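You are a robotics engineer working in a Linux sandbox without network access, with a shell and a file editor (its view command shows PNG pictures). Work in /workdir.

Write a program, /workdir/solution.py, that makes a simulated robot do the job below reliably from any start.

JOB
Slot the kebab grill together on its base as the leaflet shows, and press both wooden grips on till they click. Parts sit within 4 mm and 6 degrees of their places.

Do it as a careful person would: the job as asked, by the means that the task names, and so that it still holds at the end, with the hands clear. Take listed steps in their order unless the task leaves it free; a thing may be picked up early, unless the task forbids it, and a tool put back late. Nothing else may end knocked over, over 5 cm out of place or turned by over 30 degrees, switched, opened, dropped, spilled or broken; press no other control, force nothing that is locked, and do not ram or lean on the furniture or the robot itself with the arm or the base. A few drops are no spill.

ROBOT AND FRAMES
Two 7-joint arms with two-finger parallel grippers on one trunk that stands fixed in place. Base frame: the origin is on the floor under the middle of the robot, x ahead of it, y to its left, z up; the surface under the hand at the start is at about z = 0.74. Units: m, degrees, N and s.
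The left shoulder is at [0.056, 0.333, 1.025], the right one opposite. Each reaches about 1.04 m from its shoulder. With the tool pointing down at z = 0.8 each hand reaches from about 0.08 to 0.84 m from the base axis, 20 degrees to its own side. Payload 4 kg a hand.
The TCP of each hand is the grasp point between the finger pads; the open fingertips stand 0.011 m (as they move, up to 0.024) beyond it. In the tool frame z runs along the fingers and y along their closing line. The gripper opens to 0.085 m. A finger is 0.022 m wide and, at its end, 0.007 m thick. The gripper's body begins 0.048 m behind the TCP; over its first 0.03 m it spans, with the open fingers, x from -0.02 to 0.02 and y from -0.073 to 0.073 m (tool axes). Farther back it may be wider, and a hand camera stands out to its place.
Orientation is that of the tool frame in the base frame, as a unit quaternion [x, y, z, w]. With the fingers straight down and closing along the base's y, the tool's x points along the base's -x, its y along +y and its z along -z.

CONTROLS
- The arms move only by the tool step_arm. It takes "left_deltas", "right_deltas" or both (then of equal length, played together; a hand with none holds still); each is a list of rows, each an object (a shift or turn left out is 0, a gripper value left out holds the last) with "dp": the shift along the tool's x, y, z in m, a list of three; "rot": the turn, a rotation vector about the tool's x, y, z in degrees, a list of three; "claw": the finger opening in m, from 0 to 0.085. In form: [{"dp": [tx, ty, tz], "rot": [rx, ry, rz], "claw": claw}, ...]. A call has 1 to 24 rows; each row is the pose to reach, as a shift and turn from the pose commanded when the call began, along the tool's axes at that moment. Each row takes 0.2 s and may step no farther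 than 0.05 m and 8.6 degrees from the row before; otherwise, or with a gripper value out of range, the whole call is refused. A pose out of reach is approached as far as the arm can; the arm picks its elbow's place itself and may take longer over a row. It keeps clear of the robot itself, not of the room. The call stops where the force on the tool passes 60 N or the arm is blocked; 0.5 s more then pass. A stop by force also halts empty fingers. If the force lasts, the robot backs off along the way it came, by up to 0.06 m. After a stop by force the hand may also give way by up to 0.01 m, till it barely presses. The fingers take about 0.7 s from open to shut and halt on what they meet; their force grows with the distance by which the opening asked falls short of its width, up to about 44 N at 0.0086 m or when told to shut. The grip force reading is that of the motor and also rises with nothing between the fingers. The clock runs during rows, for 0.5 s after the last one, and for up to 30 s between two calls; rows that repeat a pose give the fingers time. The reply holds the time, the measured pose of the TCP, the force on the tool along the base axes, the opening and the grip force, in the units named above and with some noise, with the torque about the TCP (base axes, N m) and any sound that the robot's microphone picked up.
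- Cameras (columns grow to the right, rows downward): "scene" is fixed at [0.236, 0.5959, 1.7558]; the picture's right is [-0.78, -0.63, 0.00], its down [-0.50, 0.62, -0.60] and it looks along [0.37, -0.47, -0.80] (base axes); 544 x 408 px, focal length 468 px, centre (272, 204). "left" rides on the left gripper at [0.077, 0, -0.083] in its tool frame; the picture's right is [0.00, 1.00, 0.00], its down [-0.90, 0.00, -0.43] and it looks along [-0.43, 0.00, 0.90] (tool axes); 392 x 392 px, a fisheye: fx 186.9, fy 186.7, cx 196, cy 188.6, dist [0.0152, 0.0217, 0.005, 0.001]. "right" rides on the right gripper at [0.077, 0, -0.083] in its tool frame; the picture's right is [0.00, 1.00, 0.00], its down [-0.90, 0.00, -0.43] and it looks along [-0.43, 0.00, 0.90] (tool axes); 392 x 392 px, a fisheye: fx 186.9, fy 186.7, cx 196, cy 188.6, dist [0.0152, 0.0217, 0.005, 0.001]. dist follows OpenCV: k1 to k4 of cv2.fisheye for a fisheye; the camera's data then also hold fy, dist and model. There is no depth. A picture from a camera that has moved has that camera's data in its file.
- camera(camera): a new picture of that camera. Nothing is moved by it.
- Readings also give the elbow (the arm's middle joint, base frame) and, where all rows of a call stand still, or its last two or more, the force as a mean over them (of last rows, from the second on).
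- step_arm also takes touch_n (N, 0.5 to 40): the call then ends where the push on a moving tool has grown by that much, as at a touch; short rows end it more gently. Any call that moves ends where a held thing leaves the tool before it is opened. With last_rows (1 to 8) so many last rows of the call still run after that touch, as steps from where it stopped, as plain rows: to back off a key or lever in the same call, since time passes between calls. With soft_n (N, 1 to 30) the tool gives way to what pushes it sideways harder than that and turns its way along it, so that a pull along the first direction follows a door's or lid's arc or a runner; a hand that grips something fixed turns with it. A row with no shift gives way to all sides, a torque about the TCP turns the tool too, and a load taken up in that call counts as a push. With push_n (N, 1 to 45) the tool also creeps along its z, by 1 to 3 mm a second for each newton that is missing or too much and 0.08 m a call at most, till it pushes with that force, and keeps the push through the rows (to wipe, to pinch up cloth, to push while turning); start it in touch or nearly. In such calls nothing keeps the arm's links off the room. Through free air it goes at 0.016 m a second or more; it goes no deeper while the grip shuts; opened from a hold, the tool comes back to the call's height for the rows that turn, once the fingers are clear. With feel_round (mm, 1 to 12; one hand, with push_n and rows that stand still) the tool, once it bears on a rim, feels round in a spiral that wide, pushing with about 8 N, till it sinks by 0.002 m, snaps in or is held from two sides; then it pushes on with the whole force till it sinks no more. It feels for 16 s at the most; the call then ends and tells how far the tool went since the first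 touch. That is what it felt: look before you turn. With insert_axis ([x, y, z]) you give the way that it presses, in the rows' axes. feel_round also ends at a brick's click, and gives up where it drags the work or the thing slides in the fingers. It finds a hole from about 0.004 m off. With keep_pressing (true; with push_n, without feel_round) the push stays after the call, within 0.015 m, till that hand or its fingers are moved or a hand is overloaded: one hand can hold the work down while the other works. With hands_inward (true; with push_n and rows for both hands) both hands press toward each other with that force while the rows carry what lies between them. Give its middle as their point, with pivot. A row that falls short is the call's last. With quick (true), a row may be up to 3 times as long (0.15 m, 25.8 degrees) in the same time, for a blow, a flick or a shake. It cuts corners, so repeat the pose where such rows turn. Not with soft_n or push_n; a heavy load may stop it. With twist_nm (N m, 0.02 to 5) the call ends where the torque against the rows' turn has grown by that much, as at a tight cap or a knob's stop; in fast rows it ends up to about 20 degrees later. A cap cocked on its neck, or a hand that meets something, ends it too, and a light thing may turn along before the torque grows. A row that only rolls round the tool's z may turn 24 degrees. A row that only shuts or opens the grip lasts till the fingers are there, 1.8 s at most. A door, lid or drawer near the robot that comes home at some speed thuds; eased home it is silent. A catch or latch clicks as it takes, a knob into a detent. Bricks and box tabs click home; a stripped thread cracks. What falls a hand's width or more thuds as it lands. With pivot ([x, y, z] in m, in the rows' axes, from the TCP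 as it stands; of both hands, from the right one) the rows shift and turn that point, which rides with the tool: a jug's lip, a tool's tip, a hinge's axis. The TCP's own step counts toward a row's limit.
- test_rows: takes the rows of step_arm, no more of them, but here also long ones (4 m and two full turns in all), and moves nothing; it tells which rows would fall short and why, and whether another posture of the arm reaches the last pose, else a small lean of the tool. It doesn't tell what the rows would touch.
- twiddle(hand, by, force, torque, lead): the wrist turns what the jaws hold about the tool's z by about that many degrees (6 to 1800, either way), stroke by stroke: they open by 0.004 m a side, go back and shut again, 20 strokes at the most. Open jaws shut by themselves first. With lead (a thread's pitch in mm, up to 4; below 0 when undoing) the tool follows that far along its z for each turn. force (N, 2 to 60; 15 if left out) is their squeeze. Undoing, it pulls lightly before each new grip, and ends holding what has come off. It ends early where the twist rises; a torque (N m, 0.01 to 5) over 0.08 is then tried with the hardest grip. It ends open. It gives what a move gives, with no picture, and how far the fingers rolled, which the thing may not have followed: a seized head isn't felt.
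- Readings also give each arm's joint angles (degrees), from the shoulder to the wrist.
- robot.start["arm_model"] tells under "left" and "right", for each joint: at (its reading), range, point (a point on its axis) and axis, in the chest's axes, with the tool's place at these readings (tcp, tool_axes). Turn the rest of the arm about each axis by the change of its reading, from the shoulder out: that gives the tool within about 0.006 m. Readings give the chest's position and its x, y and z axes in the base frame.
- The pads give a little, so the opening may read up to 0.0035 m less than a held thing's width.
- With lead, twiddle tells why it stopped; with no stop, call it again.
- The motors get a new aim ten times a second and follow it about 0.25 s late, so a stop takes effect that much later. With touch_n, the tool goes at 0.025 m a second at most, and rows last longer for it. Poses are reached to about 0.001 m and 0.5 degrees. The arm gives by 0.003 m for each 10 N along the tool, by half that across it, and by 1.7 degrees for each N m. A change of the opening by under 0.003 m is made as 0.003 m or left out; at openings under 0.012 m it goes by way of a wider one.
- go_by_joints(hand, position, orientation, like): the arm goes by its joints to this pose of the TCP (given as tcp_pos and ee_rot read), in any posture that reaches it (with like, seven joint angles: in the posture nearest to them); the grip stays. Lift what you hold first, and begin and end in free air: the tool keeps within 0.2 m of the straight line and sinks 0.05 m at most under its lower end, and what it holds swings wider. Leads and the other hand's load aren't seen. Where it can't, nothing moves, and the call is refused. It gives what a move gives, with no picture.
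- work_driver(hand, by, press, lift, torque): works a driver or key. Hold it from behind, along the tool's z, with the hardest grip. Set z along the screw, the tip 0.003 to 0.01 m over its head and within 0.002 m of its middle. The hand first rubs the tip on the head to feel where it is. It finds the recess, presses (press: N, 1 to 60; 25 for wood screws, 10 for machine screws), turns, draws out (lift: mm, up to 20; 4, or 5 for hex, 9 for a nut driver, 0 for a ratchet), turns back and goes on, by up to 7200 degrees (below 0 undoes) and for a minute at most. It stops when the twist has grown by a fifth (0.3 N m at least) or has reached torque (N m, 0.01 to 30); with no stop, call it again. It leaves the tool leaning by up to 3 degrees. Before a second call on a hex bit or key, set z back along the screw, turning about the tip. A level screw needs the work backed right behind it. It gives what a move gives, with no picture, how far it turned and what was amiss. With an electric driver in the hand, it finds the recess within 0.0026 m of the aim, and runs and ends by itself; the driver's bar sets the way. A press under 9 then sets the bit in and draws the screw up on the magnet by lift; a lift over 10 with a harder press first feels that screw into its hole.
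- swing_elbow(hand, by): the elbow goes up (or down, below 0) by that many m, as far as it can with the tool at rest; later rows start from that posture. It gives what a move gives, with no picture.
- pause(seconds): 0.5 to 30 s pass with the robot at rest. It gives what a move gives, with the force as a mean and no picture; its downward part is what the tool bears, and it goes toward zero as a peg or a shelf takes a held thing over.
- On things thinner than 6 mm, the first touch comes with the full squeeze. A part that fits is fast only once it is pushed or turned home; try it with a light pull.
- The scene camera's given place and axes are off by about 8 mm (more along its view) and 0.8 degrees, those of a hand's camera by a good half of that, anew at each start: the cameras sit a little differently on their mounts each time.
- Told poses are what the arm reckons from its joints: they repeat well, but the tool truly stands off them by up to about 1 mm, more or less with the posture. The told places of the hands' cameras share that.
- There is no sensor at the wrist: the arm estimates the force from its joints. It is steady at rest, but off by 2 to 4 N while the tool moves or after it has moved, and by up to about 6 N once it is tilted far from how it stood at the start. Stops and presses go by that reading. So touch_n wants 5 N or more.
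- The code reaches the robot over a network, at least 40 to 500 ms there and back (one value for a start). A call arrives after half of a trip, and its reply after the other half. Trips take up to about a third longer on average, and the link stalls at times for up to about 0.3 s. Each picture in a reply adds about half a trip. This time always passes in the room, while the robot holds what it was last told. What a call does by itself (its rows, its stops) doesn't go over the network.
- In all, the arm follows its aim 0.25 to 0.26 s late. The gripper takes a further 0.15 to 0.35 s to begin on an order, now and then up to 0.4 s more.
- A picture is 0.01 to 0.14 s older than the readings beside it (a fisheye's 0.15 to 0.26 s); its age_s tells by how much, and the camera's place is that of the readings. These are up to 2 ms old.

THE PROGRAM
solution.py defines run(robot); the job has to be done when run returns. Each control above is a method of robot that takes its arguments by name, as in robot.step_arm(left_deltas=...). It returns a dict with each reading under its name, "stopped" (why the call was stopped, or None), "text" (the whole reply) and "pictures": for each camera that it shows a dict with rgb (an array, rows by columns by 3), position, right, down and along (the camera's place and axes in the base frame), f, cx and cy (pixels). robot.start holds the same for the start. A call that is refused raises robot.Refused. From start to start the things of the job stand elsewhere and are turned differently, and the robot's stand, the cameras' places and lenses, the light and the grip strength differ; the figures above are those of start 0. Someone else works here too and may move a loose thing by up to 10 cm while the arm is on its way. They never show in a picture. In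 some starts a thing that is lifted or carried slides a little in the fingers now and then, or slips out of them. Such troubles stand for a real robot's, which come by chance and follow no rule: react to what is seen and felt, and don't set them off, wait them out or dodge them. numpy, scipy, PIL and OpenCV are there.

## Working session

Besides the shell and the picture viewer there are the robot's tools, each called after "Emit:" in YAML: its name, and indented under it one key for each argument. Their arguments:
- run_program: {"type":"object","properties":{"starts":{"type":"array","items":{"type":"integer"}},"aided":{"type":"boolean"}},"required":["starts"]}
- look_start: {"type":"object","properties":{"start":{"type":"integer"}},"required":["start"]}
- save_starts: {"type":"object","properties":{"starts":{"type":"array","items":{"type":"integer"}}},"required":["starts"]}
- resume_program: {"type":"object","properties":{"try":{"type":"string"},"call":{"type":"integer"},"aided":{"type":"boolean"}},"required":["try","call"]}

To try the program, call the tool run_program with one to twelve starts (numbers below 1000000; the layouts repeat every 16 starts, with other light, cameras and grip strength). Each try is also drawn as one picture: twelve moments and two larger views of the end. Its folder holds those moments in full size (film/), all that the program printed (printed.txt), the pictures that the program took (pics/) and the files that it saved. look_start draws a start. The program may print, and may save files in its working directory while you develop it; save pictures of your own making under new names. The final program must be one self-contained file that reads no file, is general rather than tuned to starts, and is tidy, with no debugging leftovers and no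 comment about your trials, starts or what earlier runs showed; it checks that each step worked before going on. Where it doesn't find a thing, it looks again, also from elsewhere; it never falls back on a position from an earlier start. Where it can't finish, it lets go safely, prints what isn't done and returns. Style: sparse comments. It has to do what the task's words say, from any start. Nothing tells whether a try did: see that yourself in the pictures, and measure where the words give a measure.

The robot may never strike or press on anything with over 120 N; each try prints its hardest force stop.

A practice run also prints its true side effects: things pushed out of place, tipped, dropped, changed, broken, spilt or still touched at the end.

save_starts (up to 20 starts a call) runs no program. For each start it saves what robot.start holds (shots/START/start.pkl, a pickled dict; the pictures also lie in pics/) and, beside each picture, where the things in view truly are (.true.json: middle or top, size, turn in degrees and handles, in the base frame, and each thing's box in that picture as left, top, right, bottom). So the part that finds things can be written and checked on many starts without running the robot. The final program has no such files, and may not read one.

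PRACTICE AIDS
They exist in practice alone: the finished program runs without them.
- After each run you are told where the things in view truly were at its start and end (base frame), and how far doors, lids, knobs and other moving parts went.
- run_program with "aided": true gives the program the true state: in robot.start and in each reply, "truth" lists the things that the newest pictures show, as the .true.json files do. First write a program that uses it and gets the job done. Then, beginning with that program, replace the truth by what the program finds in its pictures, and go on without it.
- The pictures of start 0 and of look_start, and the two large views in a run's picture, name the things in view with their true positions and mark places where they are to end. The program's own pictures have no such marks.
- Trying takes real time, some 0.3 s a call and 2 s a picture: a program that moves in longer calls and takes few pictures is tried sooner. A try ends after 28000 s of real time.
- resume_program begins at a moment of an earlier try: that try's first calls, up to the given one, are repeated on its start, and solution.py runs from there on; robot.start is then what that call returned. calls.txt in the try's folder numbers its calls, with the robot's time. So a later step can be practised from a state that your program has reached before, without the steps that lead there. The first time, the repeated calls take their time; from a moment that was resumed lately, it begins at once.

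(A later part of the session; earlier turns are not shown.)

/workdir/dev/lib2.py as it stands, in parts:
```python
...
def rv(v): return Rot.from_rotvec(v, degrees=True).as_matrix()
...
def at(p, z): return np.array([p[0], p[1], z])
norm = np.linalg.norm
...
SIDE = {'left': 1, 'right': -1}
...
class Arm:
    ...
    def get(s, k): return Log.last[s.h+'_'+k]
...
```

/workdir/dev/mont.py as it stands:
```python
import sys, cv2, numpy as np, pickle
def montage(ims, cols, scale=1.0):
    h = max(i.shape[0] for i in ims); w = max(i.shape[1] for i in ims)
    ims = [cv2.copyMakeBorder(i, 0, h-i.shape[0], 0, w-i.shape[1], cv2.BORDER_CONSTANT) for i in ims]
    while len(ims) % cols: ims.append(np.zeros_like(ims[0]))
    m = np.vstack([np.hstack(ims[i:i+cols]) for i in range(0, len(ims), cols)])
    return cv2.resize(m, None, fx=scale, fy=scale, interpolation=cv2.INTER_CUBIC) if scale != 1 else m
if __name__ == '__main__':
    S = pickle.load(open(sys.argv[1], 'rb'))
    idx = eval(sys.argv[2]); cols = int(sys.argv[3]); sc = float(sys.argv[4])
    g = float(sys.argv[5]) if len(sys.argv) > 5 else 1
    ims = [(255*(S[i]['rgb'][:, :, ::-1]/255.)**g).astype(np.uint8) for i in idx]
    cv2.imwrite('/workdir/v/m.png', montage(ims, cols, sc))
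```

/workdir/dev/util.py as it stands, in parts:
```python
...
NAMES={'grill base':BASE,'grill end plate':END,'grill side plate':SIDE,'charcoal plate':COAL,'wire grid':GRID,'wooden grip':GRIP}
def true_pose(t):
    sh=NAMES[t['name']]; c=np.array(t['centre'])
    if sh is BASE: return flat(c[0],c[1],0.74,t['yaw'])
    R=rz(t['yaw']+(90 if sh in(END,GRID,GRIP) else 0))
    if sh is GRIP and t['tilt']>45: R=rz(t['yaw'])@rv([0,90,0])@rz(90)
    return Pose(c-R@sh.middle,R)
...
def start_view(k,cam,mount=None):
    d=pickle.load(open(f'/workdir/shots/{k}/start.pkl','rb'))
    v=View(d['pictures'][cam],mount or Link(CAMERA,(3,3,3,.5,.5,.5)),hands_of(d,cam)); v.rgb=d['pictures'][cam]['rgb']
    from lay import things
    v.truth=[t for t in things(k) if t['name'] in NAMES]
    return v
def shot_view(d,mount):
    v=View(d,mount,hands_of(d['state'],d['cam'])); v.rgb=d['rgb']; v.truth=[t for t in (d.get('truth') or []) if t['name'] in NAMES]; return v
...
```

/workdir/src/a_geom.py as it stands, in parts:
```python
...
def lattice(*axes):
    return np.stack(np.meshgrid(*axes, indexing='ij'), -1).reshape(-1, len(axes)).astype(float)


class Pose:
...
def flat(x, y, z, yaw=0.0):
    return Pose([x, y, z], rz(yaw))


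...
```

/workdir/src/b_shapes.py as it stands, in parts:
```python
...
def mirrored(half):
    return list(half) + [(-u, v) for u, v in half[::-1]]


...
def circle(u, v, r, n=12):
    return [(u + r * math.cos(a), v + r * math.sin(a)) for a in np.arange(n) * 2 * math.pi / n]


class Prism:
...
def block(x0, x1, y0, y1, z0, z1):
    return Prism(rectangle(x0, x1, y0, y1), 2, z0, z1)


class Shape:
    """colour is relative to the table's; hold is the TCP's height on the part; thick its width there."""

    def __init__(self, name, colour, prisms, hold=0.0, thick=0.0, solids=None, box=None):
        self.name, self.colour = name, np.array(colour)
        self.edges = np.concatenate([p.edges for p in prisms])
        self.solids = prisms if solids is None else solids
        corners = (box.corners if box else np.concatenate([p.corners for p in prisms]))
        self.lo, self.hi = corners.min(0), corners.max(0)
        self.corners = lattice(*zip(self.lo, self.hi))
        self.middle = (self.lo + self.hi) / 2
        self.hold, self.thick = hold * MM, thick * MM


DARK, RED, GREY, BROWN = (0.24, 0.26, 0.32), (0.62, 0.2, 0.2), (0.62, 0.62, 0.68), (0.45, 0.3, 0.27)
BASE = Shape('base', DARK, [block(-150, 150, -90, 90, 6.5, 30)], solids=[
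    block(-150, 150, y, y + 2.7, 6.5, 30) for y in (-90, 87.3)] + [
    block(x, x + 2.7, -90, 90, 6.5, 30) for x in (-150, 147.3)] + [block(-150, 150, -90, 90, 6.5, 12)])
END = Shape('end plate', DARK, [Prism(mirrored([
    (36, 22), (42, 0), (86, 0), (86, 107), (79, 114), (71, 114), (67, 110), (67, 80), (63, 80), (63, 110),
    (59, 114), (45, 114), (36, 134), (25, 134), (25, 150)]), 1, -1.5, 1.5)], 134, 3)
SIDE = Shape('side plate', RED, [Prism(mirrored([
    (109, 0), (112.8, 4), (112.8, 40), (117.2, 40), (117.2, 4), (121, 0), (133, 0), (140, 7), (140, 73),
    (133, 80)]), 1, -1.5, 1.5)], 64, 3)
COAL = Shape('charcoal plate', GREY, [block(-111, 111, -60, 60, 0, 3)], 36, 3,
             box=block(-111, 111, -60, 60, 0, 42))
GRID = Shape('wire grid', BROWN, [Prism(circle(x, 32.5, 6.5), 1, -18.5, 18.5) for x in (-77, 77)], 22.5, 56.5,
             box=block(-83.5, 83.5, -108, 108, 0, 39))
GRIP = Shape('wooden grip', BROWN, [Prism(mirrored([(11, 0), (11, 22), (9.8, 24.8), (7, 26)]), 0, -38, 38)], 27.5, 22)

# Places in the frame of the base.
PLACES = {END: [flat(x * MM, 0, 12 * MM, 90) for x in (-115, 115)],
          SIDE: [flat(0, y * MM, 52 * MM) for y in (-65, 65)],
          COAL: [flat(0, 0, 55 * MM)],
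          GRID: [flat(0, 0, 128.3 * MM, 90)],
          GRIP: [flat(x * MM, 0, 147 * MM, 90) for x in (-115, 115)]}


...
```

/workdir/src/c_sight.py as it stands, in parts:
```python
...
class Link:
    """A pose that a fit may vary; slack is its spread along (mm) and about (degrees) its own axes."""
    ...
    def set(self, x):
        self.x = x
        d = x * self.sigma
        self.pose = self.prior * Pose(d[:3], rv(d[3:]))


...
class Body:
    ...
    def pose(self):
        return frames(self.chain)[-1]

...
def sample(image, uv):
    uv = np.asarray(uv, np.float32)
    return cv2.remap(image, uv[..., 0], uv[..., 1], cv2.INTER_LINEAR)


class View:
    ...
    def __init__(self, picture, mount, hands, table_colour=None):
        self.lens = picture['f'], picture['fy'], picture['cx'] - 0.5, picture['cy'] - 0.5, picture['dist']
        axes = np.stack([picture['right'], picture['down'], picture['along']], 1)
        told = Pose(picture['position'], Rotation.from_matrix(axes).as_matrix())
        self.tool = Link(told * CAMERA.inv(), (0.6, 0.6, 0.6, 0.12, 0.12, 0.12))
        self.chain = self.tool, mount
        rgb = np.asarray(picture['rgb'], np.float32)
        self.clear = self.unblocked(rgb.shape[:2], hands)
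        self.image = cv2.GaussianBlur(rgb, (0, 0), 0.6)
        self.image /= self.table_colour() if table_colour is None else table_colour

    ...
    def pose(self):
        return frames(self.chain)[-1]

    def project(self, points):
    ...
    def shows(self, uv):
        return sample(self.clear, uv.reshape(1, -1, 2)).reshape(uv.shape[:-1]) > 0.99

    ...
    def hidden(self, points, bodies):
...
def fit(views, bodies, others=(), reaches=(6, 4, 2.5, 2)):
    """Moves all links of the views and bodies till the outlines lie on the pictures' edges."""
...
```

View /workdir/v/m.png

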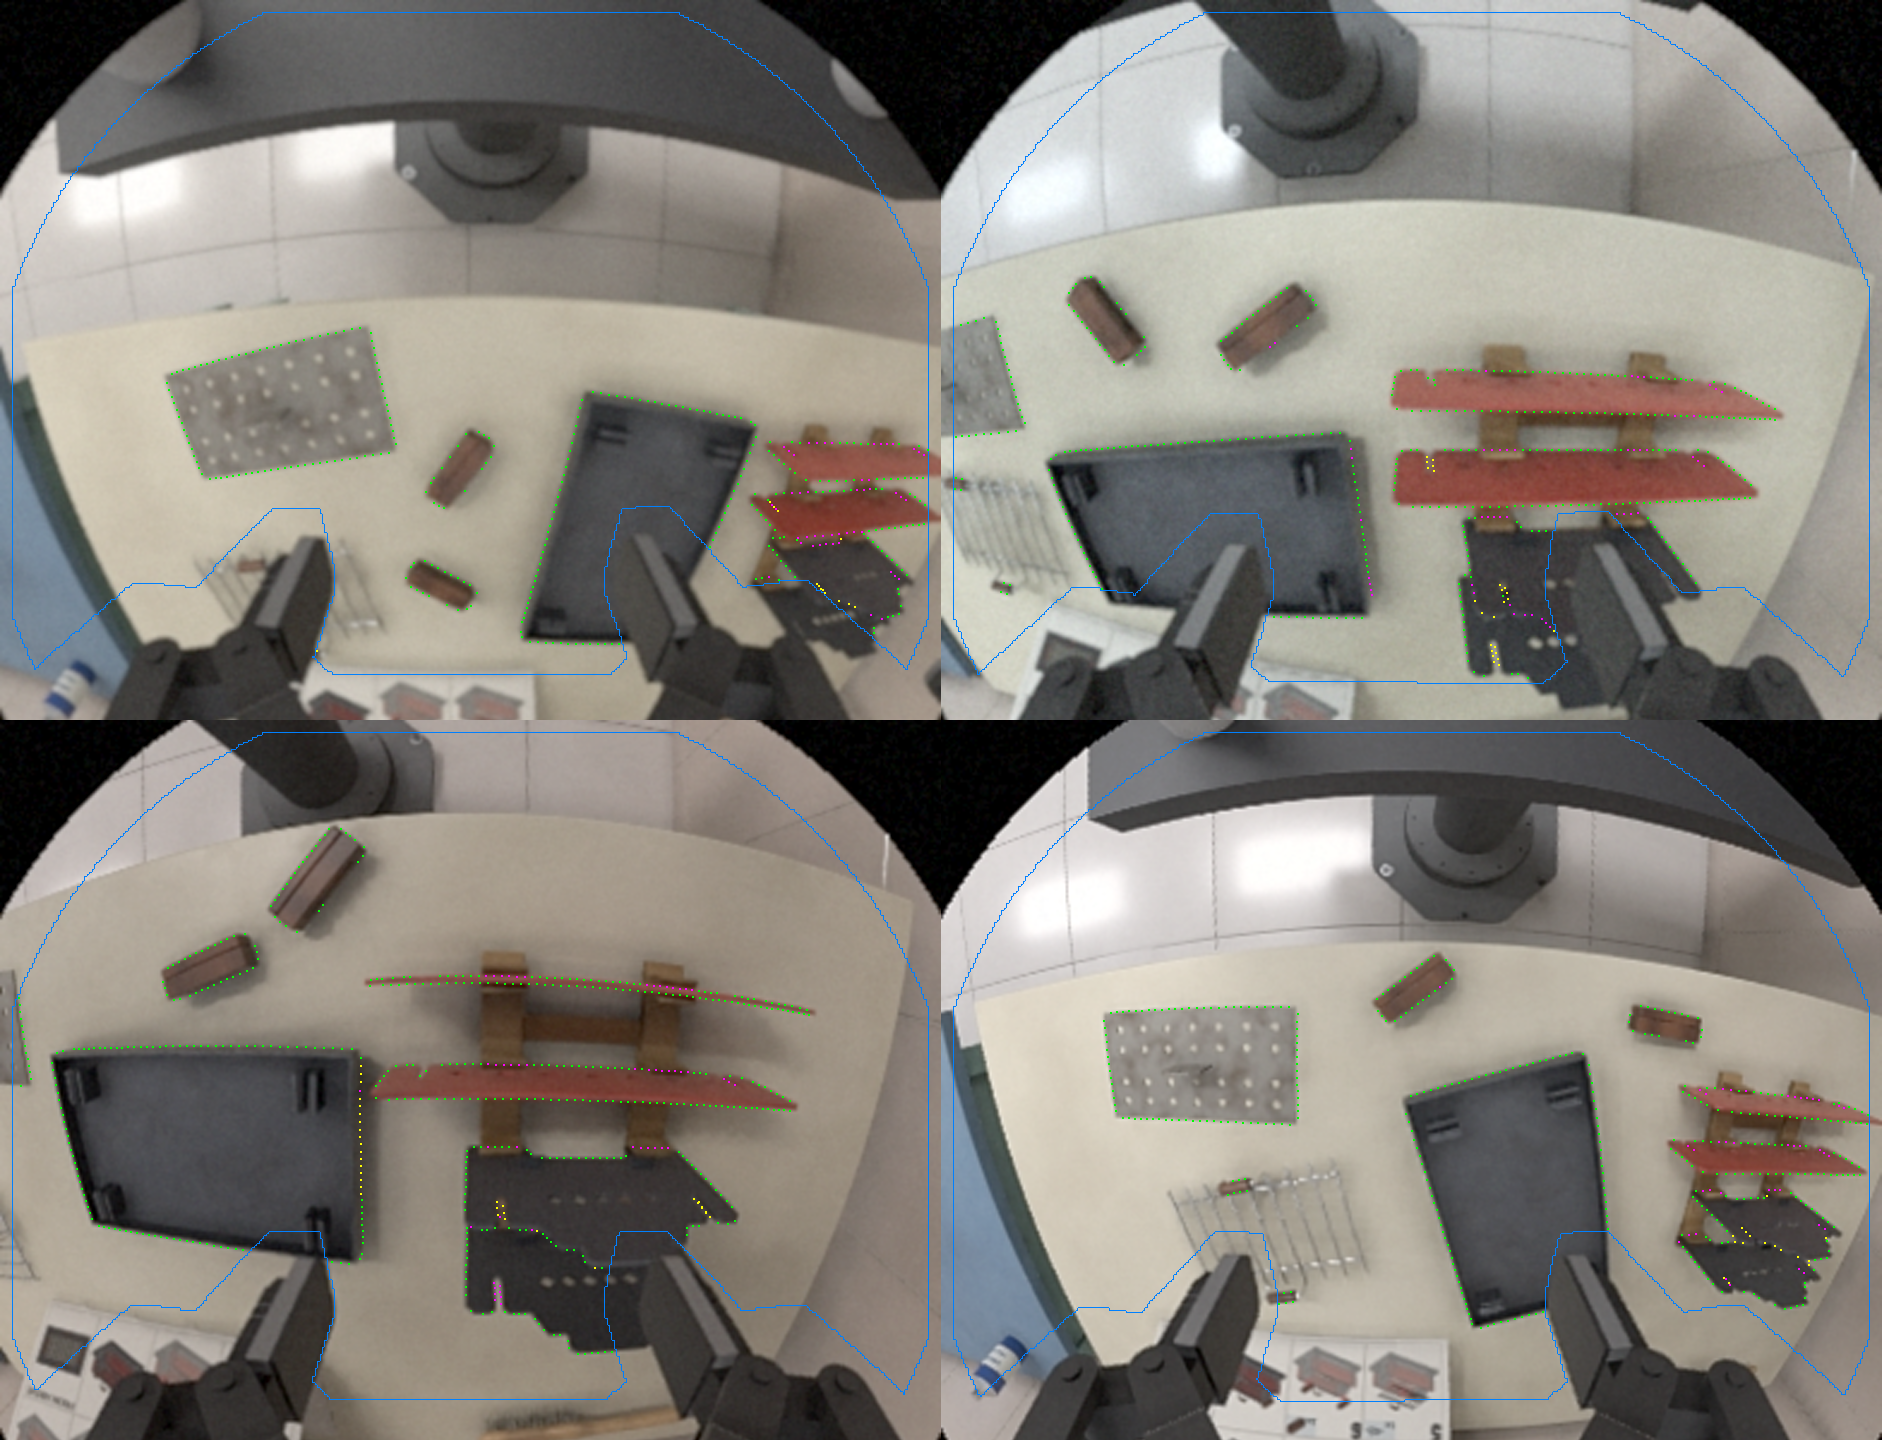

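```bash
cd /workdir/dev; cat > t2.py <<'E'
from util import *
PTS={BASE:lattice([-90,0,90],[-50,0,50],[12]),END:lattice([-50,-20,20,50],[0],[50,100]),SIDE:lattice([-100,-45,45,100],[0],[50,65]),
 COAL:lattice([-100,-75,-45,45,75,100],[-52,0,52],[3]),GRID:lattice([-77,77],[-8,0,8],[32.5]),GRIP:lattice([-25,0,25],[0],[8,18])}
C={s:[] for s in PTS}; C['table']=[]; C['rack']=[]
def add(v):
    B=[Body(NAMES[t['name']],Link(true_pose(t),(.5,.5,.3,.1,.1,.4))) for t in v.truth]
    if not B: return
    fit([v],B,reaches=(8,6,4,2.5,2,2))
    for b in B:
        if b.score<0.6: continue
        P=b.pose(PTS[b.shape]*MM); uv=v.project(P); ok=v.shows(uv)&~v.hidden(P,[o for o in B if o is not b])
        if b.shape in(END,SIDE) and abs((b.pose.t-v.pose.t)@b.pose.R[:,1])<0.04: continue
        if ok.any(): C[b.shape]+=list(sample(v.image,uv[ok][None])[0])
    P=lattice(np.arange(0.5,0.75,0.03),np.arange(-0.4,0.4,0.03),[0.74]); uv=v.project(P); ok=v.shows(uv)
    for b in B:
        q=b.pose.inv()(P); ok&=~((q>b.shape.lo-0.04)&(q<b.shape.hi+0.04)).all(1)
    ok&=~v.hidden(P,B)
    if ok.any(): C['table']+=list(sample(v.image,uv[ok][None])[0])
for k in range(32):
    for cam in('left','right'):
        try: add(start_view(k,cam))
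        except Exception as e: print(k,cam,e)
for f in ['011_start1','007_start5','009_start10','005_start14']:
    for d in pickle.load(open(f'../runs/{f}/shots.pkl','rb')):
        if d['cam']!='scene' and d.get('truth') and 'state' in d:
            try: add(shot_view(d,Link(CAMERA,(3,3,4,.5,.5,.5))))
            except Exception as e: print(f,d['tag'],e)
for s,c in C.items():
    if not c: continue
    c=np.log(np.array(c)+0.02); f=np.stack([c[:,1],c[:,0]-c[:,1],c[:,2]-c[:,1]],1)
    print(getattr(s,'name',s),len(c),np.exp(np.median(c,0)).round(2),*[np.percentile(f[:,i],[2,10,50,90,98]).round(2) for i in range(3)])
E
python3 t2.py 2>&1 | tail -20
```

```text
base 821 [0.33 0.35 0.41] [-1.51 -1.3  -1.06 -0.8  -0.54] [-0.11 -0.09 -0.07 -0.04  0.07] [0.04 0.15 0.18 0.2  0.22]
end plate 1098 [0.23 0.23 0.26] [-2.6  -1.89 -1.46 -1.12 -0.47] [-0.08 -0.05  0.01  0.09  0.24] [0.   0.05 0.1  0.15 0.18]
side plate 1420 [0.6  0.27 0.24] [-2.17 -1.78 -1.31 -0.8  -0.59] [0.14 0.5  0.76 1.03 1.17] [-0.27 -0.18 -0.09 -0.03  0.11]
charcoal plate 1551 [0.68 0.68 0.72] [-1.66 -0.76 -0.38  0.05  0.19] [-0.03 -0.02  0.    0.04  0.21] [0.   0.02 0.05 0.07 0.09]
wire grid 462 [0.47 0.39 0.38] [-1.49 -1.27 -0.94 -0.73 -0.61] [0.09 0.13 0.2  0.29 0.33] [-0.15 -0.1  -0.02  0.03  0.05]
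wooden grip 1622 [0.47 0.35 0.32] [-1.55 -1.32 -1.05 -0.61 -0.22] [0.05 0.12 0.28 0.37 0.41] [-0.22 -0.18 -0.07  0.06  0.1 ]
table 10231 [0.98 0.98 0.97] [-0.87 -0.39 -0.02  0.09  0.17] [-0.02 -0.01  0.    0.03  0.22] [-0.28 -0.04 -0.01  0.01  0.03]
```

```bash
cd /workdir; python3 - <<'E'
s=open('src/b_shapes.py').read()
a=s.index("class Shape:"); b=s.index("# Places in the frame")
s=s[:a]+'''class Shape:
    """colour is relative to the table's and shows at the spots; the TCP holds the part at height hold."""

    def __init__(self, name, prisms, colour, tolerance, spots, hold=0.0, thick=0.0, solids=None, box=None):
        self.name, self.colour, self.tolerance = name, np.array(colour), np.array(tolerance)
        self.spots, self.hold, self.thick = spots * MM, hold * MM, thick * MM
        self.edges = np.concatenate([p.edges for p in prisms])
        self.solids = prisms if solids is None else solids
        corners = box.corners if box else np.concatenate([p.corners for p in prisms])
        self.lo, self.hi = corners.min(0), corners.max(0)
        self.corners = lattice(*zip(self.lo, self.hi))
        self.middle = (self.lo + self.hi) / 2

    def distance(self, points):
        return norm(np.maximum(np.maximum(self.lo - points, points - self.hi), 0), axis=-1)


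BASE = Shape('base', [block(-150, 150, -90, 90, 6.5, 30)], (0.28, 0.3, 0.35), (0.6, 0.12, 0.12),
             lattice((-135, -60, 60, 135), (-30, 30), [20]), solids=[block(-150, 150, -90, 90, 6.5, 12)]
             + [block(-150, 150, y, y + 2.7, 6.5, 30) for y in (-90, 87.3)]
             + [block(x, x + 2.7, -90, 90, 6.5, 30) for x in (-150, 147.3)])
END = Shape('end plate', [Prism(mirrored([
    (36, 22), (42, 0), (86, 0), (86, 107), (79, 114), (71, 114), (67, 110), (67, 80), (63, 80), (63, 110),
    (59, 114), (45, 114), (36, 134), (25, 134), (25, 150)]), 1, -1.5, 1.5)], (0.24, 0.24, 0.27), (0.8, 0.14, 0.13),
    np.concatenate([lattice((-70, 0, 70), [0], [60]), lattice((-45, 45), [0], [100]), [[0, 0, 135]]]), 134, 3)
SIDE = Shape('side plate', [Prism(mirrored([
    (109, 0), (112.8, 4), (112.8, 40), (117.2, 40), (117.2, 4), (121, 0), (133, 0), (140, 7), (140, 73),
    (133, 80)]), 1, -1.5, 1.5)], (0.58, 0.26, 0.23), (0.9, 0.36, 0.22),
    lattice((-125, -45, 45, 125), [0], (48, 68)), 64, 3)
COAL = Shape('charcoal plate', [block(-111, 111, -60, 60, 0, 3)], (0.64, 0.64, 0.68), (0.5, 0.08, 0.07),
             lattice((-100, -45, 45, 100), (-50, 50), [3]), 36, 3, box=block(-111, 111, -60, 60, 0, 42))
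GRID = Shape('wire grid', [Prism(circle(x, 32.5, 6.5), 1, -18.5, 18.5) for x in (-77, 77)], (0.46, 0.37, 0.35),
             (0.55, 0.15, 0.15), lattice((-77, 77), (-9, 9), [32.5]), 22.5, 56.5, box=block(-83.5, 83.5, -108, 108, 0, 39))
GRIP = Shape('wooden grip', [Prism(mirrored([(11, 0), (11, 22), (9.8, 24.8), (7, 26)]), 0, -38, 38)],
             (0.45, 0.33, 0.3), (0.6, 0.18, 0.17), lattice((-28, -10, 10, 28), [0], [13]), 27.5, 22)

'''+s[b:]
open('src/b_shapes.py','w').write(s)
E
cat > src/d_search.py <<'E'
# Searching the pictures

def hues(rgb):
    r, g, b = np.moveaxis(np.log(np.maximum(rgb, 0) + 0.02), -1, 0)
    return np.stack([g, r - g, b - g], -1)


def look_up(image, uv):
    u, v = np.moveaxis(np.clip(np.rint(uv), 0, len(image) - 1).astype(int), -1, 0)
    return image[v, u]


def colour_match(views, shape, R, t):
    """For many poses: how well the spots show the part's colour."""
    points = shape.spots @ np.swapaxes(R, -1, -2) + t[:, None]
    total = count = 0
    for view in views:
        if shape not in view.likeness:
            off = (hues(view.image) - hues(shape.colour)) / shape.tolerance
            view.likeness[shape] = cv2.dilate(np.exp(-0.5 * (off ** 2).sum(-1)), np.ones((3, 3)))
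        uv = view.project(points)
        clear = look_up(view.clear, uv)
        total, count = total + (look_up(view.likeness[shape], uv) * clear).sum(1), count + clear.sum(1)
    return total / np.maximum(count, 0.7 * len(shape.spots))


def edge_match(views, shape, R, t, blur=2.5):
    """For many poses: how well the outline lies on steps of colour."""
    a, b, n1, n2 = shape.edges.transpose(1, 0, 2)
    length = norm(b - a, axis=1)
    count = (length / (norm(shape.hi - shape.lo) / 14)).round().astype(int)
    count = np.maximum(count, length > 0.012)
    i = np.repeat(np.arange(len(a)), count)
    part = (np.arange(len(i)) - (np.cumsum(count) - count)[i] + 0.5) / count[i]
    points, along, n1, n2 = a[i] + part[:, None] * (b - a)[i], (b - a)[i], n1[i], n2[i]
    total = seen = whole = 0
    for view in views:
        sight = points - np.einsum('nji,nj->ni', R, view.pose.t - t)[:, None]
        n, m = np.nonzero(((sight * n1).sum(2) < 0) != ((sight * n2).sum(2) < 0))
        out = np.cross(along[m], sight[n, m])
        extent = norm(out, axis=1) / norm(sight[n, m], axis=1) ** 2 / count[i][m]
        out *= (np.sign((out * (n1 + n2)[m]).sum(1)) * norm(sight[n, m], axis=1) / norm(out, axis=1))[:, None]
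        inner, outer = (view.project(np.einsum('nij,nj->ni', R[n], points[m] + out * k / view.lens[0]) + t[n])
                        for k in (-0.7 * blur, blur))
        clear = look_up(view.clear, outer) * look_up(view.clear, inner) * extent
        inner, outer = look_up(view.image, inner), look_up(view.image, outer)
        contrast = outer - shape.colour
        step = ((outer - inner) * contrast).sum(1) / (norm(contrast, axis=1) + 0.05)
        total = total + np.bincount(n, np.clip(step / (0.1 + 0.5 * norm(contrast, axis=1)), 0, 1) * clear, len(t))
        seen, whole = seen + np.bincount(n, clear, len(t)), whole + np.bincount(n, extent, len(t))
    return total / (np.maximum(seen, 0.6 * whole / len(views)) + 1e-9)


def resting(shape, turn, floor=TABLE):
    """The pose in which the part, so turned, rests on the floor with its middle over the origin."""
    R = rv(turn)
    return Pose(at(-R @ shape.middle, floor - (shape.corners @ R[2]).min()), R)


def slack_on_floor(pose, shift=10.0, turn=6.0, rise=0.4, lean=0.2):
    up = abs(pose.R[2]) > 0.7
    return np.concatenate([np.where(up, rise, shift), np.where(up, turn, lean)])


def rate(views, body):
    pose = body.pose
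    return body.score * min(1, 0.3 + colour_match(views, body.shape, pose.R[None], pose.t[None])[0] / 0.7)


def search(views, shape, rest, region, others=(), step=0.008, tries=5, lean=0.2):
    """The best fits of a part that rests so, anywhere in region (x0, x1, y0, y1) and turned anyhow."""
    places = lattice(np.arange(region[0], region[1], step), np.arange(region[2], region[3], step), [0])
    found = []
    for yaw in np.arange(0, 180, min(12.0, math.degrees(2 * step / max(shape.hi - shape.lo)))):
        pose = flat(0, 0, 0, yaw) * rest
        t = places + pose.t
        match = colour_match(views, shape, pose.R, t)
        found += [(match[k], pose.R, t[k]) for k in np.nonzero(match > 0.45)[0]]
    if not found:
        return []
    colour, R, t = (np.array(column) for column in zip(*found))
    for other in others:
        points = other.pose.inv()(np.einsum('nij,mj->nmi', R, shape.spots) + t[:, None])
        colour = colour * ((other.shape.distance(points) < 0.008).mean(1) < 0.3)
    keep = np.argsort(-colour)[:12000]
    R, t = R[keep], t[keep]
    quality = colour[keep] ** 0.5 * np.concatenate(
        [edge_match(views, shape, R[k:k + 2000], t[k:k + 2000]) for k in range(0, len(t), 2000)])
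    middles = t + R @ shape.middle
    bodies = []
    for _ in range(tries):
        k = np.argmax(quality)
        if quality[k] < 0.25:
            break
        quality[(norm(middles - middles[k], axis=1) < 0.02) & (abs(R[:, :, 0] @ R[k, :, 0]) > 0.96)] = 0
        pose = Pose(t[k], R[k])
        body = Body(shape, Link(pose, slack_on_floor(pose, lean=lean)))
        refit(views, [body], others)
        body.rating = rate(views, body)
        bodies.append(body)
    return sorted(bodies, key=lambda body: -body.rating)


def refit(views, bodies, others=(), **options):
    """A fit that leaves the views' own links as they were."""
    links = {link: link.x for view in views for link in view.chain}
    fit(views, bodies, others, **options)
    for link, x in links.items():
        link.set(x)


E
sed -i 's/        self.clear = self.unblocked/        self.likeness = {}\n        self.clear = self.unblocked/' src/c_sight.py
cat > dev/t3.py <<'E'
from util import *
import time
REST={BASE:resting(BASE,[0,0,0],0.7465),END:resting(END,[0,0,0],0.752),SIDE:resting(SIDE,[0,0,0],0.752),COAL:resting(COAL,[0,0,0]),GRID:resting(GRID,[0,0,0]),GRIP:resting(GRIP,[90,0,0])}
for k in eval(sys.argv[1]):
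    V={cam:start_view(k,cam) for cam in('left','right')}
    found=[]; out='%2d'%k; t0=time.time()
    for sh,n,cams in [(BASE,1,'lr'),(SIDE,2,'l'),(END,2,'l'),(COAL,1,'r'),(GRID,1,'r'),(GRIP,2,'lr')]:
        for j in range(n):
            c=sorted([b for cam in V if cam[0] in cams for b in search([V[cam]],sh,REST[sh],(0.25,0.92,-0.6,0.6),found,step=0.006 if sh in(GRID,GRIP) else 0.008,lean=2 if sh in (END,SIDE) else .2)],key=lambda b:-b.rating)
            if not c: out+=' | %s none'%sh.name[:4]; continue
            def err(b): return min([norm(b.pose(sh.middle)-true_pose(t)(sh.middle))*1000 for t in V['left'].truth if NAMES[t['name']] is sh]+[999])
            wrong=[b.rating for b in c if err(b)>20]
            out+=' | %s %.2f %2.0f (%.2f)'%(sh.name[:4],c[0].rating,err(c[0]),max(wrong+[0]))
            if c[0].rating>0.4: found.append(c[0])
    print(out,'%.0fs'%(time.time()-t0),flush=True)
E
cd dev; python3 t3.py "range(16,28)"
```

```text
16 | base 0.95  3 (0.92) | side 0.84  7 (0.71) | side 0.76  6 (0.44) | end  0.67 225 (0.67) | end  0.52 476 (0.52) | char 0.95  7 (0.82) | wire 0.73  4 (0.33) | wood 0.88  9 (0.41) | wood 0.88  8 (0.53) 10s
17 | base 0.97  5 (0.80) | side 0.85  7 (0.72) | side 0.84  5 (0.72) | end  0.86  4 (0.57) | end  0.67  6 (0.37) | char 0.96  7 (0.68) | wire 0.67 403 (0.67) | wood 0.88  8 (0.00) | wood 0.87  8 (0.60) 10s
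18 | base 0.95 11 (0.88) | side 0.83  7 (0.61) | side 0.78  7 (0.65) | end  0.83 13 (0.65) | end  0.76  8 (0.73) | char 0.96  7 (0.78) | wire 0.44 144 (0.44) | wood 0.85  4 (0.46) | wood 0.75 424 (0.75) 10s
19 | base 0.96  5 (0.79) | side 0.82  4 (0.65) | side 0.73  3 (0.68) | end  0.89 10 (0.71) | end  0.79 84 (0.79) | char 0.96  5 (0.72) | wire 0.40 640 (0.40) | wood 0.89  2 (0.60) | wood 0.89  3 (0.60) 10s
20 | base 0.96  8 (0.85) | side 0.91  7 (0.78) | side 0.85  1 (0.78) | end  0.88  5 (0.59) | end  0.82  7 (0.59) | char 0.95  0 (0.68) | wire 0.82  7 (0.64) | wood 0.85  3 (0.50) | wood 0.85  6 (0.50) 9s
21 | base 0.96  7 (0.76) | side 0.82  4 (0.71) | side 0.83 17 (0.72) | end  0.89  8 (0.55) | end  0.83  6 (0.59) | char 0.95  4 (0.68) | wire 0.50 763 (0.50) | wood 0.87  8 (0.00) | wood 0.87  6 (0.58) 8s
22 | base 0.95 10 (0.90) | side 0.81  1 (0.75) | side 0.79  2 (0.68) | end  0.80  2 (0.14) | end  0.84  6 (0.33) | char 0.96  4 (0.66) | wire 0.69  8 (0.40) | wood 0.86  1 (0.00) | wood 0.84  8 (0.62) 13s
23 | base 0.96  9 (0.66) | side 0.87  8 (0.75) | side 0.85 12 (0.75) | end  0.87  8 (0.39) | end  0.86  7 (0.31) | char 0.96  5 (0.66) | wire 0.78  4 (0.56) | wood 0.87  6 (0.20) | wood 0.86 10 (0.64) 8s
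24 | base 0.96  7 (0.77) | side 0.85  5 (0.67) | side 0.80  5 (0.69) | end  0.77  5 (0.65) | end  0.80  7 (0.67) | char 0.96  4 (0.69) | wire 0.69  2 (0.53) | wood 0.87  4 (0.00) | wood 0.85  6 (0.47) 8s
25 | base 0.96  2 (0.84) | side 0.89  3 (0.80) | side 0.83  3 (0.75) | end  0.91  4 (0.39) | end  0.68  3 (0.39) | char 0.96  4 (0.80) | wire 0.69  1 (0.46) | wood 0.89  5 (0.00) | wood 0.89  6 (0.56) 7s
26 | base 0.93  7 (0.70) | side 0.91  5 (0.78) | side 0.86  9 (0.78) | end  0.84  6 (0.31) | end  0.72  8 (0.46) | char 0.96 14 (0.76) | wire 0.64 12 (0.44) | wood 0.88  6 (0.58) | wood 0.82 18 (0.58) 8s
27 | base 0.96 11 (0.84) | side 0.81  2 (0.77) | side 0.81  4 (0.77) | end  0.54 96 (0.54) | end  0.73 10 (0.45) | char 0.96  6 (0.62) | wire 0.80 12 (0.67) | wood 0.89  6 (0.64) | wood 0.87  4 (0.64) 9s
```

```bash
cd /workdir; ls; wc -l src/* dev/*; cat src/a_geom.py src/b_shapes.py
```

```text
dev
pics
runs
shots
solution.py
src
start0
v
   78 src/a_geom.py
  113 src/b_shapes.py
  184 src/c_sight.py
  111 src/d_search.py
   78 dev/a1.py
  128 dev/a2.py
   82 dev/a3.py
  114 dev/a4.py
   48 dev/cam.py
   14 dev/e1.py
   44 dev/e2.py
   25 dev/e3.py
  123 dev/fit0.py
    1 dev/l14.npy
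   13 dev/lay.py
   60 dev/lib0.py
   92 dev/lib1.py
  102 dev/lib2.py
   19 dev/m1.py
   18 dev/m2.py
   21 dev/m3.py
   27 dev/m4.py
   13 dev/mont.py
    3 dev/r14.npy
    5 dev/r14.pkl
   27 dev/reach.py
   10 dev/t1.py
   31 dev/t2.py
   15 dev/t3.py
   42 dev/util.py
   13 dev/x1.py
 1654 total
"""Builds the slot-together kebab grill: end plates, side plates, charcoal plate, grid, grips."""
import itertools
import math

import cv2
import numpy as np
from numpy.linalg import norm
from scipy.spatial.transform import Rotation

TABLE = 0.74
X, Y, Z = np.eye(3)
MM = 0.001


def rv(v):
    return cv2.Rodrigues(np.radians(np.asarray(v, float)))[0]


def rz(deg):
    return rv(deg * Z)


def rotvec(R):
    return Rotation.from_matrix(R).as_rotvec(degrees=True)


def wrap(a, period=360.0):
    return (a + period / 2) % period - period / 2


def heading(v):
    return math.degrees(math.atan2(v[1], v[0]))


def angle(a, b):
    return math.degrees(math.atan2(norm(np.cross(a, b)), a @ b))


def at(p, z):
    return np.array([p[0], p[1], z])


def lattice(*axes):
    return np.stack(np.meshgrid(*axes, indexing='ij'), -1).reshape(-1, len(axes)).astype(float)


class Pose:
    def __init__(self, t=(0, 0, 0), R=np.eye(3)):
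        self.t, self.R = np.array(t, float), np.array(R, float)

    def __mul__(self, other):
        return Pose(self(other.t), self.R @ other.R)

    def __call__(self, points):
        return np.asarray(points) @ self.R.T + self.t

    def inv(self):
        return Pose(-self.R.T @ self.t, self.R.T)

    def shifted(self, d):
        return Pose(self.t + d, self.R)

    @property
    def yaw(self):
        return heading(self.R[:, 0])

    @property
    def tilt(self):
        return angle(self.R[:, 2], Z)


def flat(x, y, z, yaw=0.0):
    return Pose([x, y, z], rz(yaw))


HALF_TURN = flat(0, 0, 0, 180)


# Shapes, in mm. Each part stands on z = 0 as it is fitted, and the fingers close along its y.

def mirrored(half):
    return list(half) + [(-u, v) for u, v in half[::-1]]


def rectangle(u0, u1, v0, v1):
    return [(u0, v0), (u1, v0), (u1, v1), (u0, v1)]


def circle(u, v, r, n=12):
    return [(u + r * math.cos(a), v + r * math.sin(a)) for a in np.arange(n) * 2 * math.pi / n]


class Prism:
    def __init__(self, outline, axis, lo, hi):
        self.outline, self.axis = np.array(outline, float) * MM, axis
        self.lo, self.hi = lo * MM, hi * MM
        a, b = (np.insert(self.outline, axis, end, 1) for end in (self.lo, self.hi))
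        u, v = self.outline.T
        d = np.roll(self.outline, -1, 0) - self.outline
        out = d[:, ::-1] * [1, -1] * np.sign(u @ np.roll(v, -1) - v @ np.roll(u, -1))
        side = np.insert(out / norm(out, axis=1, keepdims=True), axis, 0, 1)
        cap = np.tile(np.eye(3)[axis], (len(a), 1))
        # Each edge: its two ends and the normals of the two faces that meet in it.
        self.edges = np.concatenate([np.stack(e, 1) for e in (
            (a, np.roll(a, -1, 0), -cap, side), (b, np.roll(b, -1, 0), cap, side),
            (a, b, np.roll(side, 1, 0), side))])
        self.corners = np.concatenate([a, b])

    def blocks(self, eye, points):
        """Which of the sight lines from eye to points pass through the prism."""
        k, d = self.axis, points - eye
        with np.errstate(divide='ignore', invalid='ignore'):
            ta, tb = (self.lo - eye[k]) / d[:, k], (self.hi - eye[k]) / d[:, k]
            t0 = np.maximum(np.minimum(ta, tb), 0)
            t1 = np.minimum(np.maximum(ta, tb), 1 - 0.7 * MM / norm(d, axis=1))
            d = np.delete(d, k, 1)[:, None]
            a = self.outline - np.delete(eye, k)
            e = np.roll(a, -1, 0) - a
            det = d[..., 0] * e[:, 1] - d[..., 1] * e[:, 0]
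            t = (a[:, 0] * e[:, 1] - a[:, 1] * e[:, 0]) / det
            s = (a[:, 0] * d[..., 1] - a[:, 1] * d[..., 0]) / det
            beyond = (s >= 0) & (s < 1) & (t > t0[:, None])
            return (t0 < t1) & ((beyond.sum(1) % 2 == 1) | (beyond & (t < t1[:, None])).any(1))


def block(x0, x1, y0, y1, z0, z1):
    return Prism(rectangle(x0, x1, y0, y1), 2, z0, z1)


class Shape:
    """colour is relative to the table's and shows at the spots; the TCP holds the part at height hold."""

    def __init__(self, name, prisms, colour, tolerance, spots, hold=0.0, thick=0.0, solids=None, box=None):
        self.name, self.colour, self.tolerance = name, np.array(colour), np.array(tolerance)
        self.spots, self.hold, self.thick = spots * MM, hold * MM, thick * MM
        self.edges = np.concatenate([p.edges for p in prisms])
        self.solids = prisms if solids is None else solids
        corners = box.corners if box else np.concatenate([p.corners for p in prisms])
        self.lo, self.hi = corners.min(0), corners.max(0)
        self.corners = lattice(*zip(self.lo, self.hi))
        self.middle = (self.lo + self.hi) / 2

    def distance(self, points):
        return norm(np.maximum(np.maximum(self.lo - points, points - self.hi), 0), axis=-1)


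BASE = Shape('base', [block(-150, 150, -90, 90, 6.5, 30)], (0.28, 0.3, 0.35), (0.6, 0.12, 0.12),
             lattice((-135, -60, 60, 135), (-30, 30), [20]), solids=[block(-150, 150, -90, 90, 6.5, 12)]
             + [block(-150, 150, y, y + 2.7, 6.5, 30) for y in (-90, 87.3)]
             + [block(x, x + 2.7, -90, 90, 6.5, 30) for x in (-150, 147.3)])
END = Shape('end plate', [Prism(mirrored([
    (36, 22), (42, 0), (86, 0), (86, 107), (79, 114), (71, 114), (67, 110), (67, 80), (63, 80), (63, 110),
    (59, 114), (45, 114), (36, 134), (25, 134), (25, 150)]), 1, -1.5, 1.5)], (0.24, 0.24, 0.27), (0.8, 0.14, 0.13),
    np.concatenate([lattice((-70, 0, 70), [0], [60]), lattice((-45, 45), [0], [100]), [[0, 0, 135]]]), 134, 3)
SIDE = Shape('side plate', [Prism(mirrored([
    (109, 0), (112.8, 4), (112.8, 40), (117.2, 40), (117.2, 4), (121, 0), (133, 0), (140, 7), (140, 73),
    (133, 80)]), 1, -1.5, 1.5)], (0.58, 0.26, 0.23), (0.9, 0.36, 0.22),
    lattice((-125, -45, 45, 125), [0], (48, 68)), 64, 3)
COAL = Shape('charcoal plate', [block(-111, 111, -60, 60, 0, 3)], (0.64, 0.64, 0.68), (0.5, 0.08, 0.07),
             lattice((-100, -45, 45, 100), (-50, 50), [3]), 36, 3, box=block(-111, 111, -60, 60, 0, 42))
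GRID = Shape('wire grid', [Prism(circle(x, 32.5, 6.5), 1, -18.5, 18.5) for x in (-77, 77)], (0.46, 0.37, 0.35),
             (0.55, 0.15, 0.15), lattice((-77, 77), (-9, 9), [32.5]), 22.5, 56.5, box=block(-83.5, 83.5, -108, 108, 0, 39))
GRIP = Shape('wooden grip', [Prism(mirrored([(11, 0), (11, 22), (9.8, 24.8), (7, 26)]), 0, -38, 38)],
             (0.45, 0.33, 0.3), (0.6, 0.18, 0.17), lattice((-28, -10, 10, 28), [0], [13]), 27.5, 22)

# Places in the frame of the base.
PLACES = {END: [flat(x * MM, 0, 12 * MM, 90) for x in (-115, 115)],
          SIDE: [flat(0, y * MM, 52 * MM) for y in (-65, 65)],
          COAL: [flat(0, 0, 55 * MM)],
          GRID: [flat(0, 0, 128.3 * MM, 90)],
          GRIP: [flat(x * MM, 0, 147 * MM, 90) for x in (-115, 115)]}


def fingertip(gap):
    """How far the fingertips stand beyond the TCP at this opening."""
    return math.sqrt(0.057 ** 2 - (gap / 2 - 0.0051) ** 2) - 0.032


def hand_hulls(gap):
    """The gripper as convex pieces in the tool frame."""
    h, tip = gap / 2 / MM, fingertip(gap) / MM
    pieces = [lattice((-20, 20), (-35, 35), (-48, -70)), lattice((-38, 38), (-42, 42), (-72, -160)),
              lattice((-46, 46), (-46, 46), (-160, -350))]
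    for s in ([1, 1, 1], [1, -1, 1]):
        pieces.append(s * np.concatenate([lattice((-11, 11), (h, h + 8), [tip]),
                                          lattice((-13, 13), (h, h + 15), [tip - 45])]))
        pieces.append(s * np.concatenate([lattice((-20, 20), (h, h + 22), [tip - 42]),
                                          lattice((-20, 20), (5, 58 + 0.35 * h), (-60, -100))]))
    return [p * MM for p in pieces] + [lattice((40, 105), (-22, 22), (-75, -125)) * MM]
```

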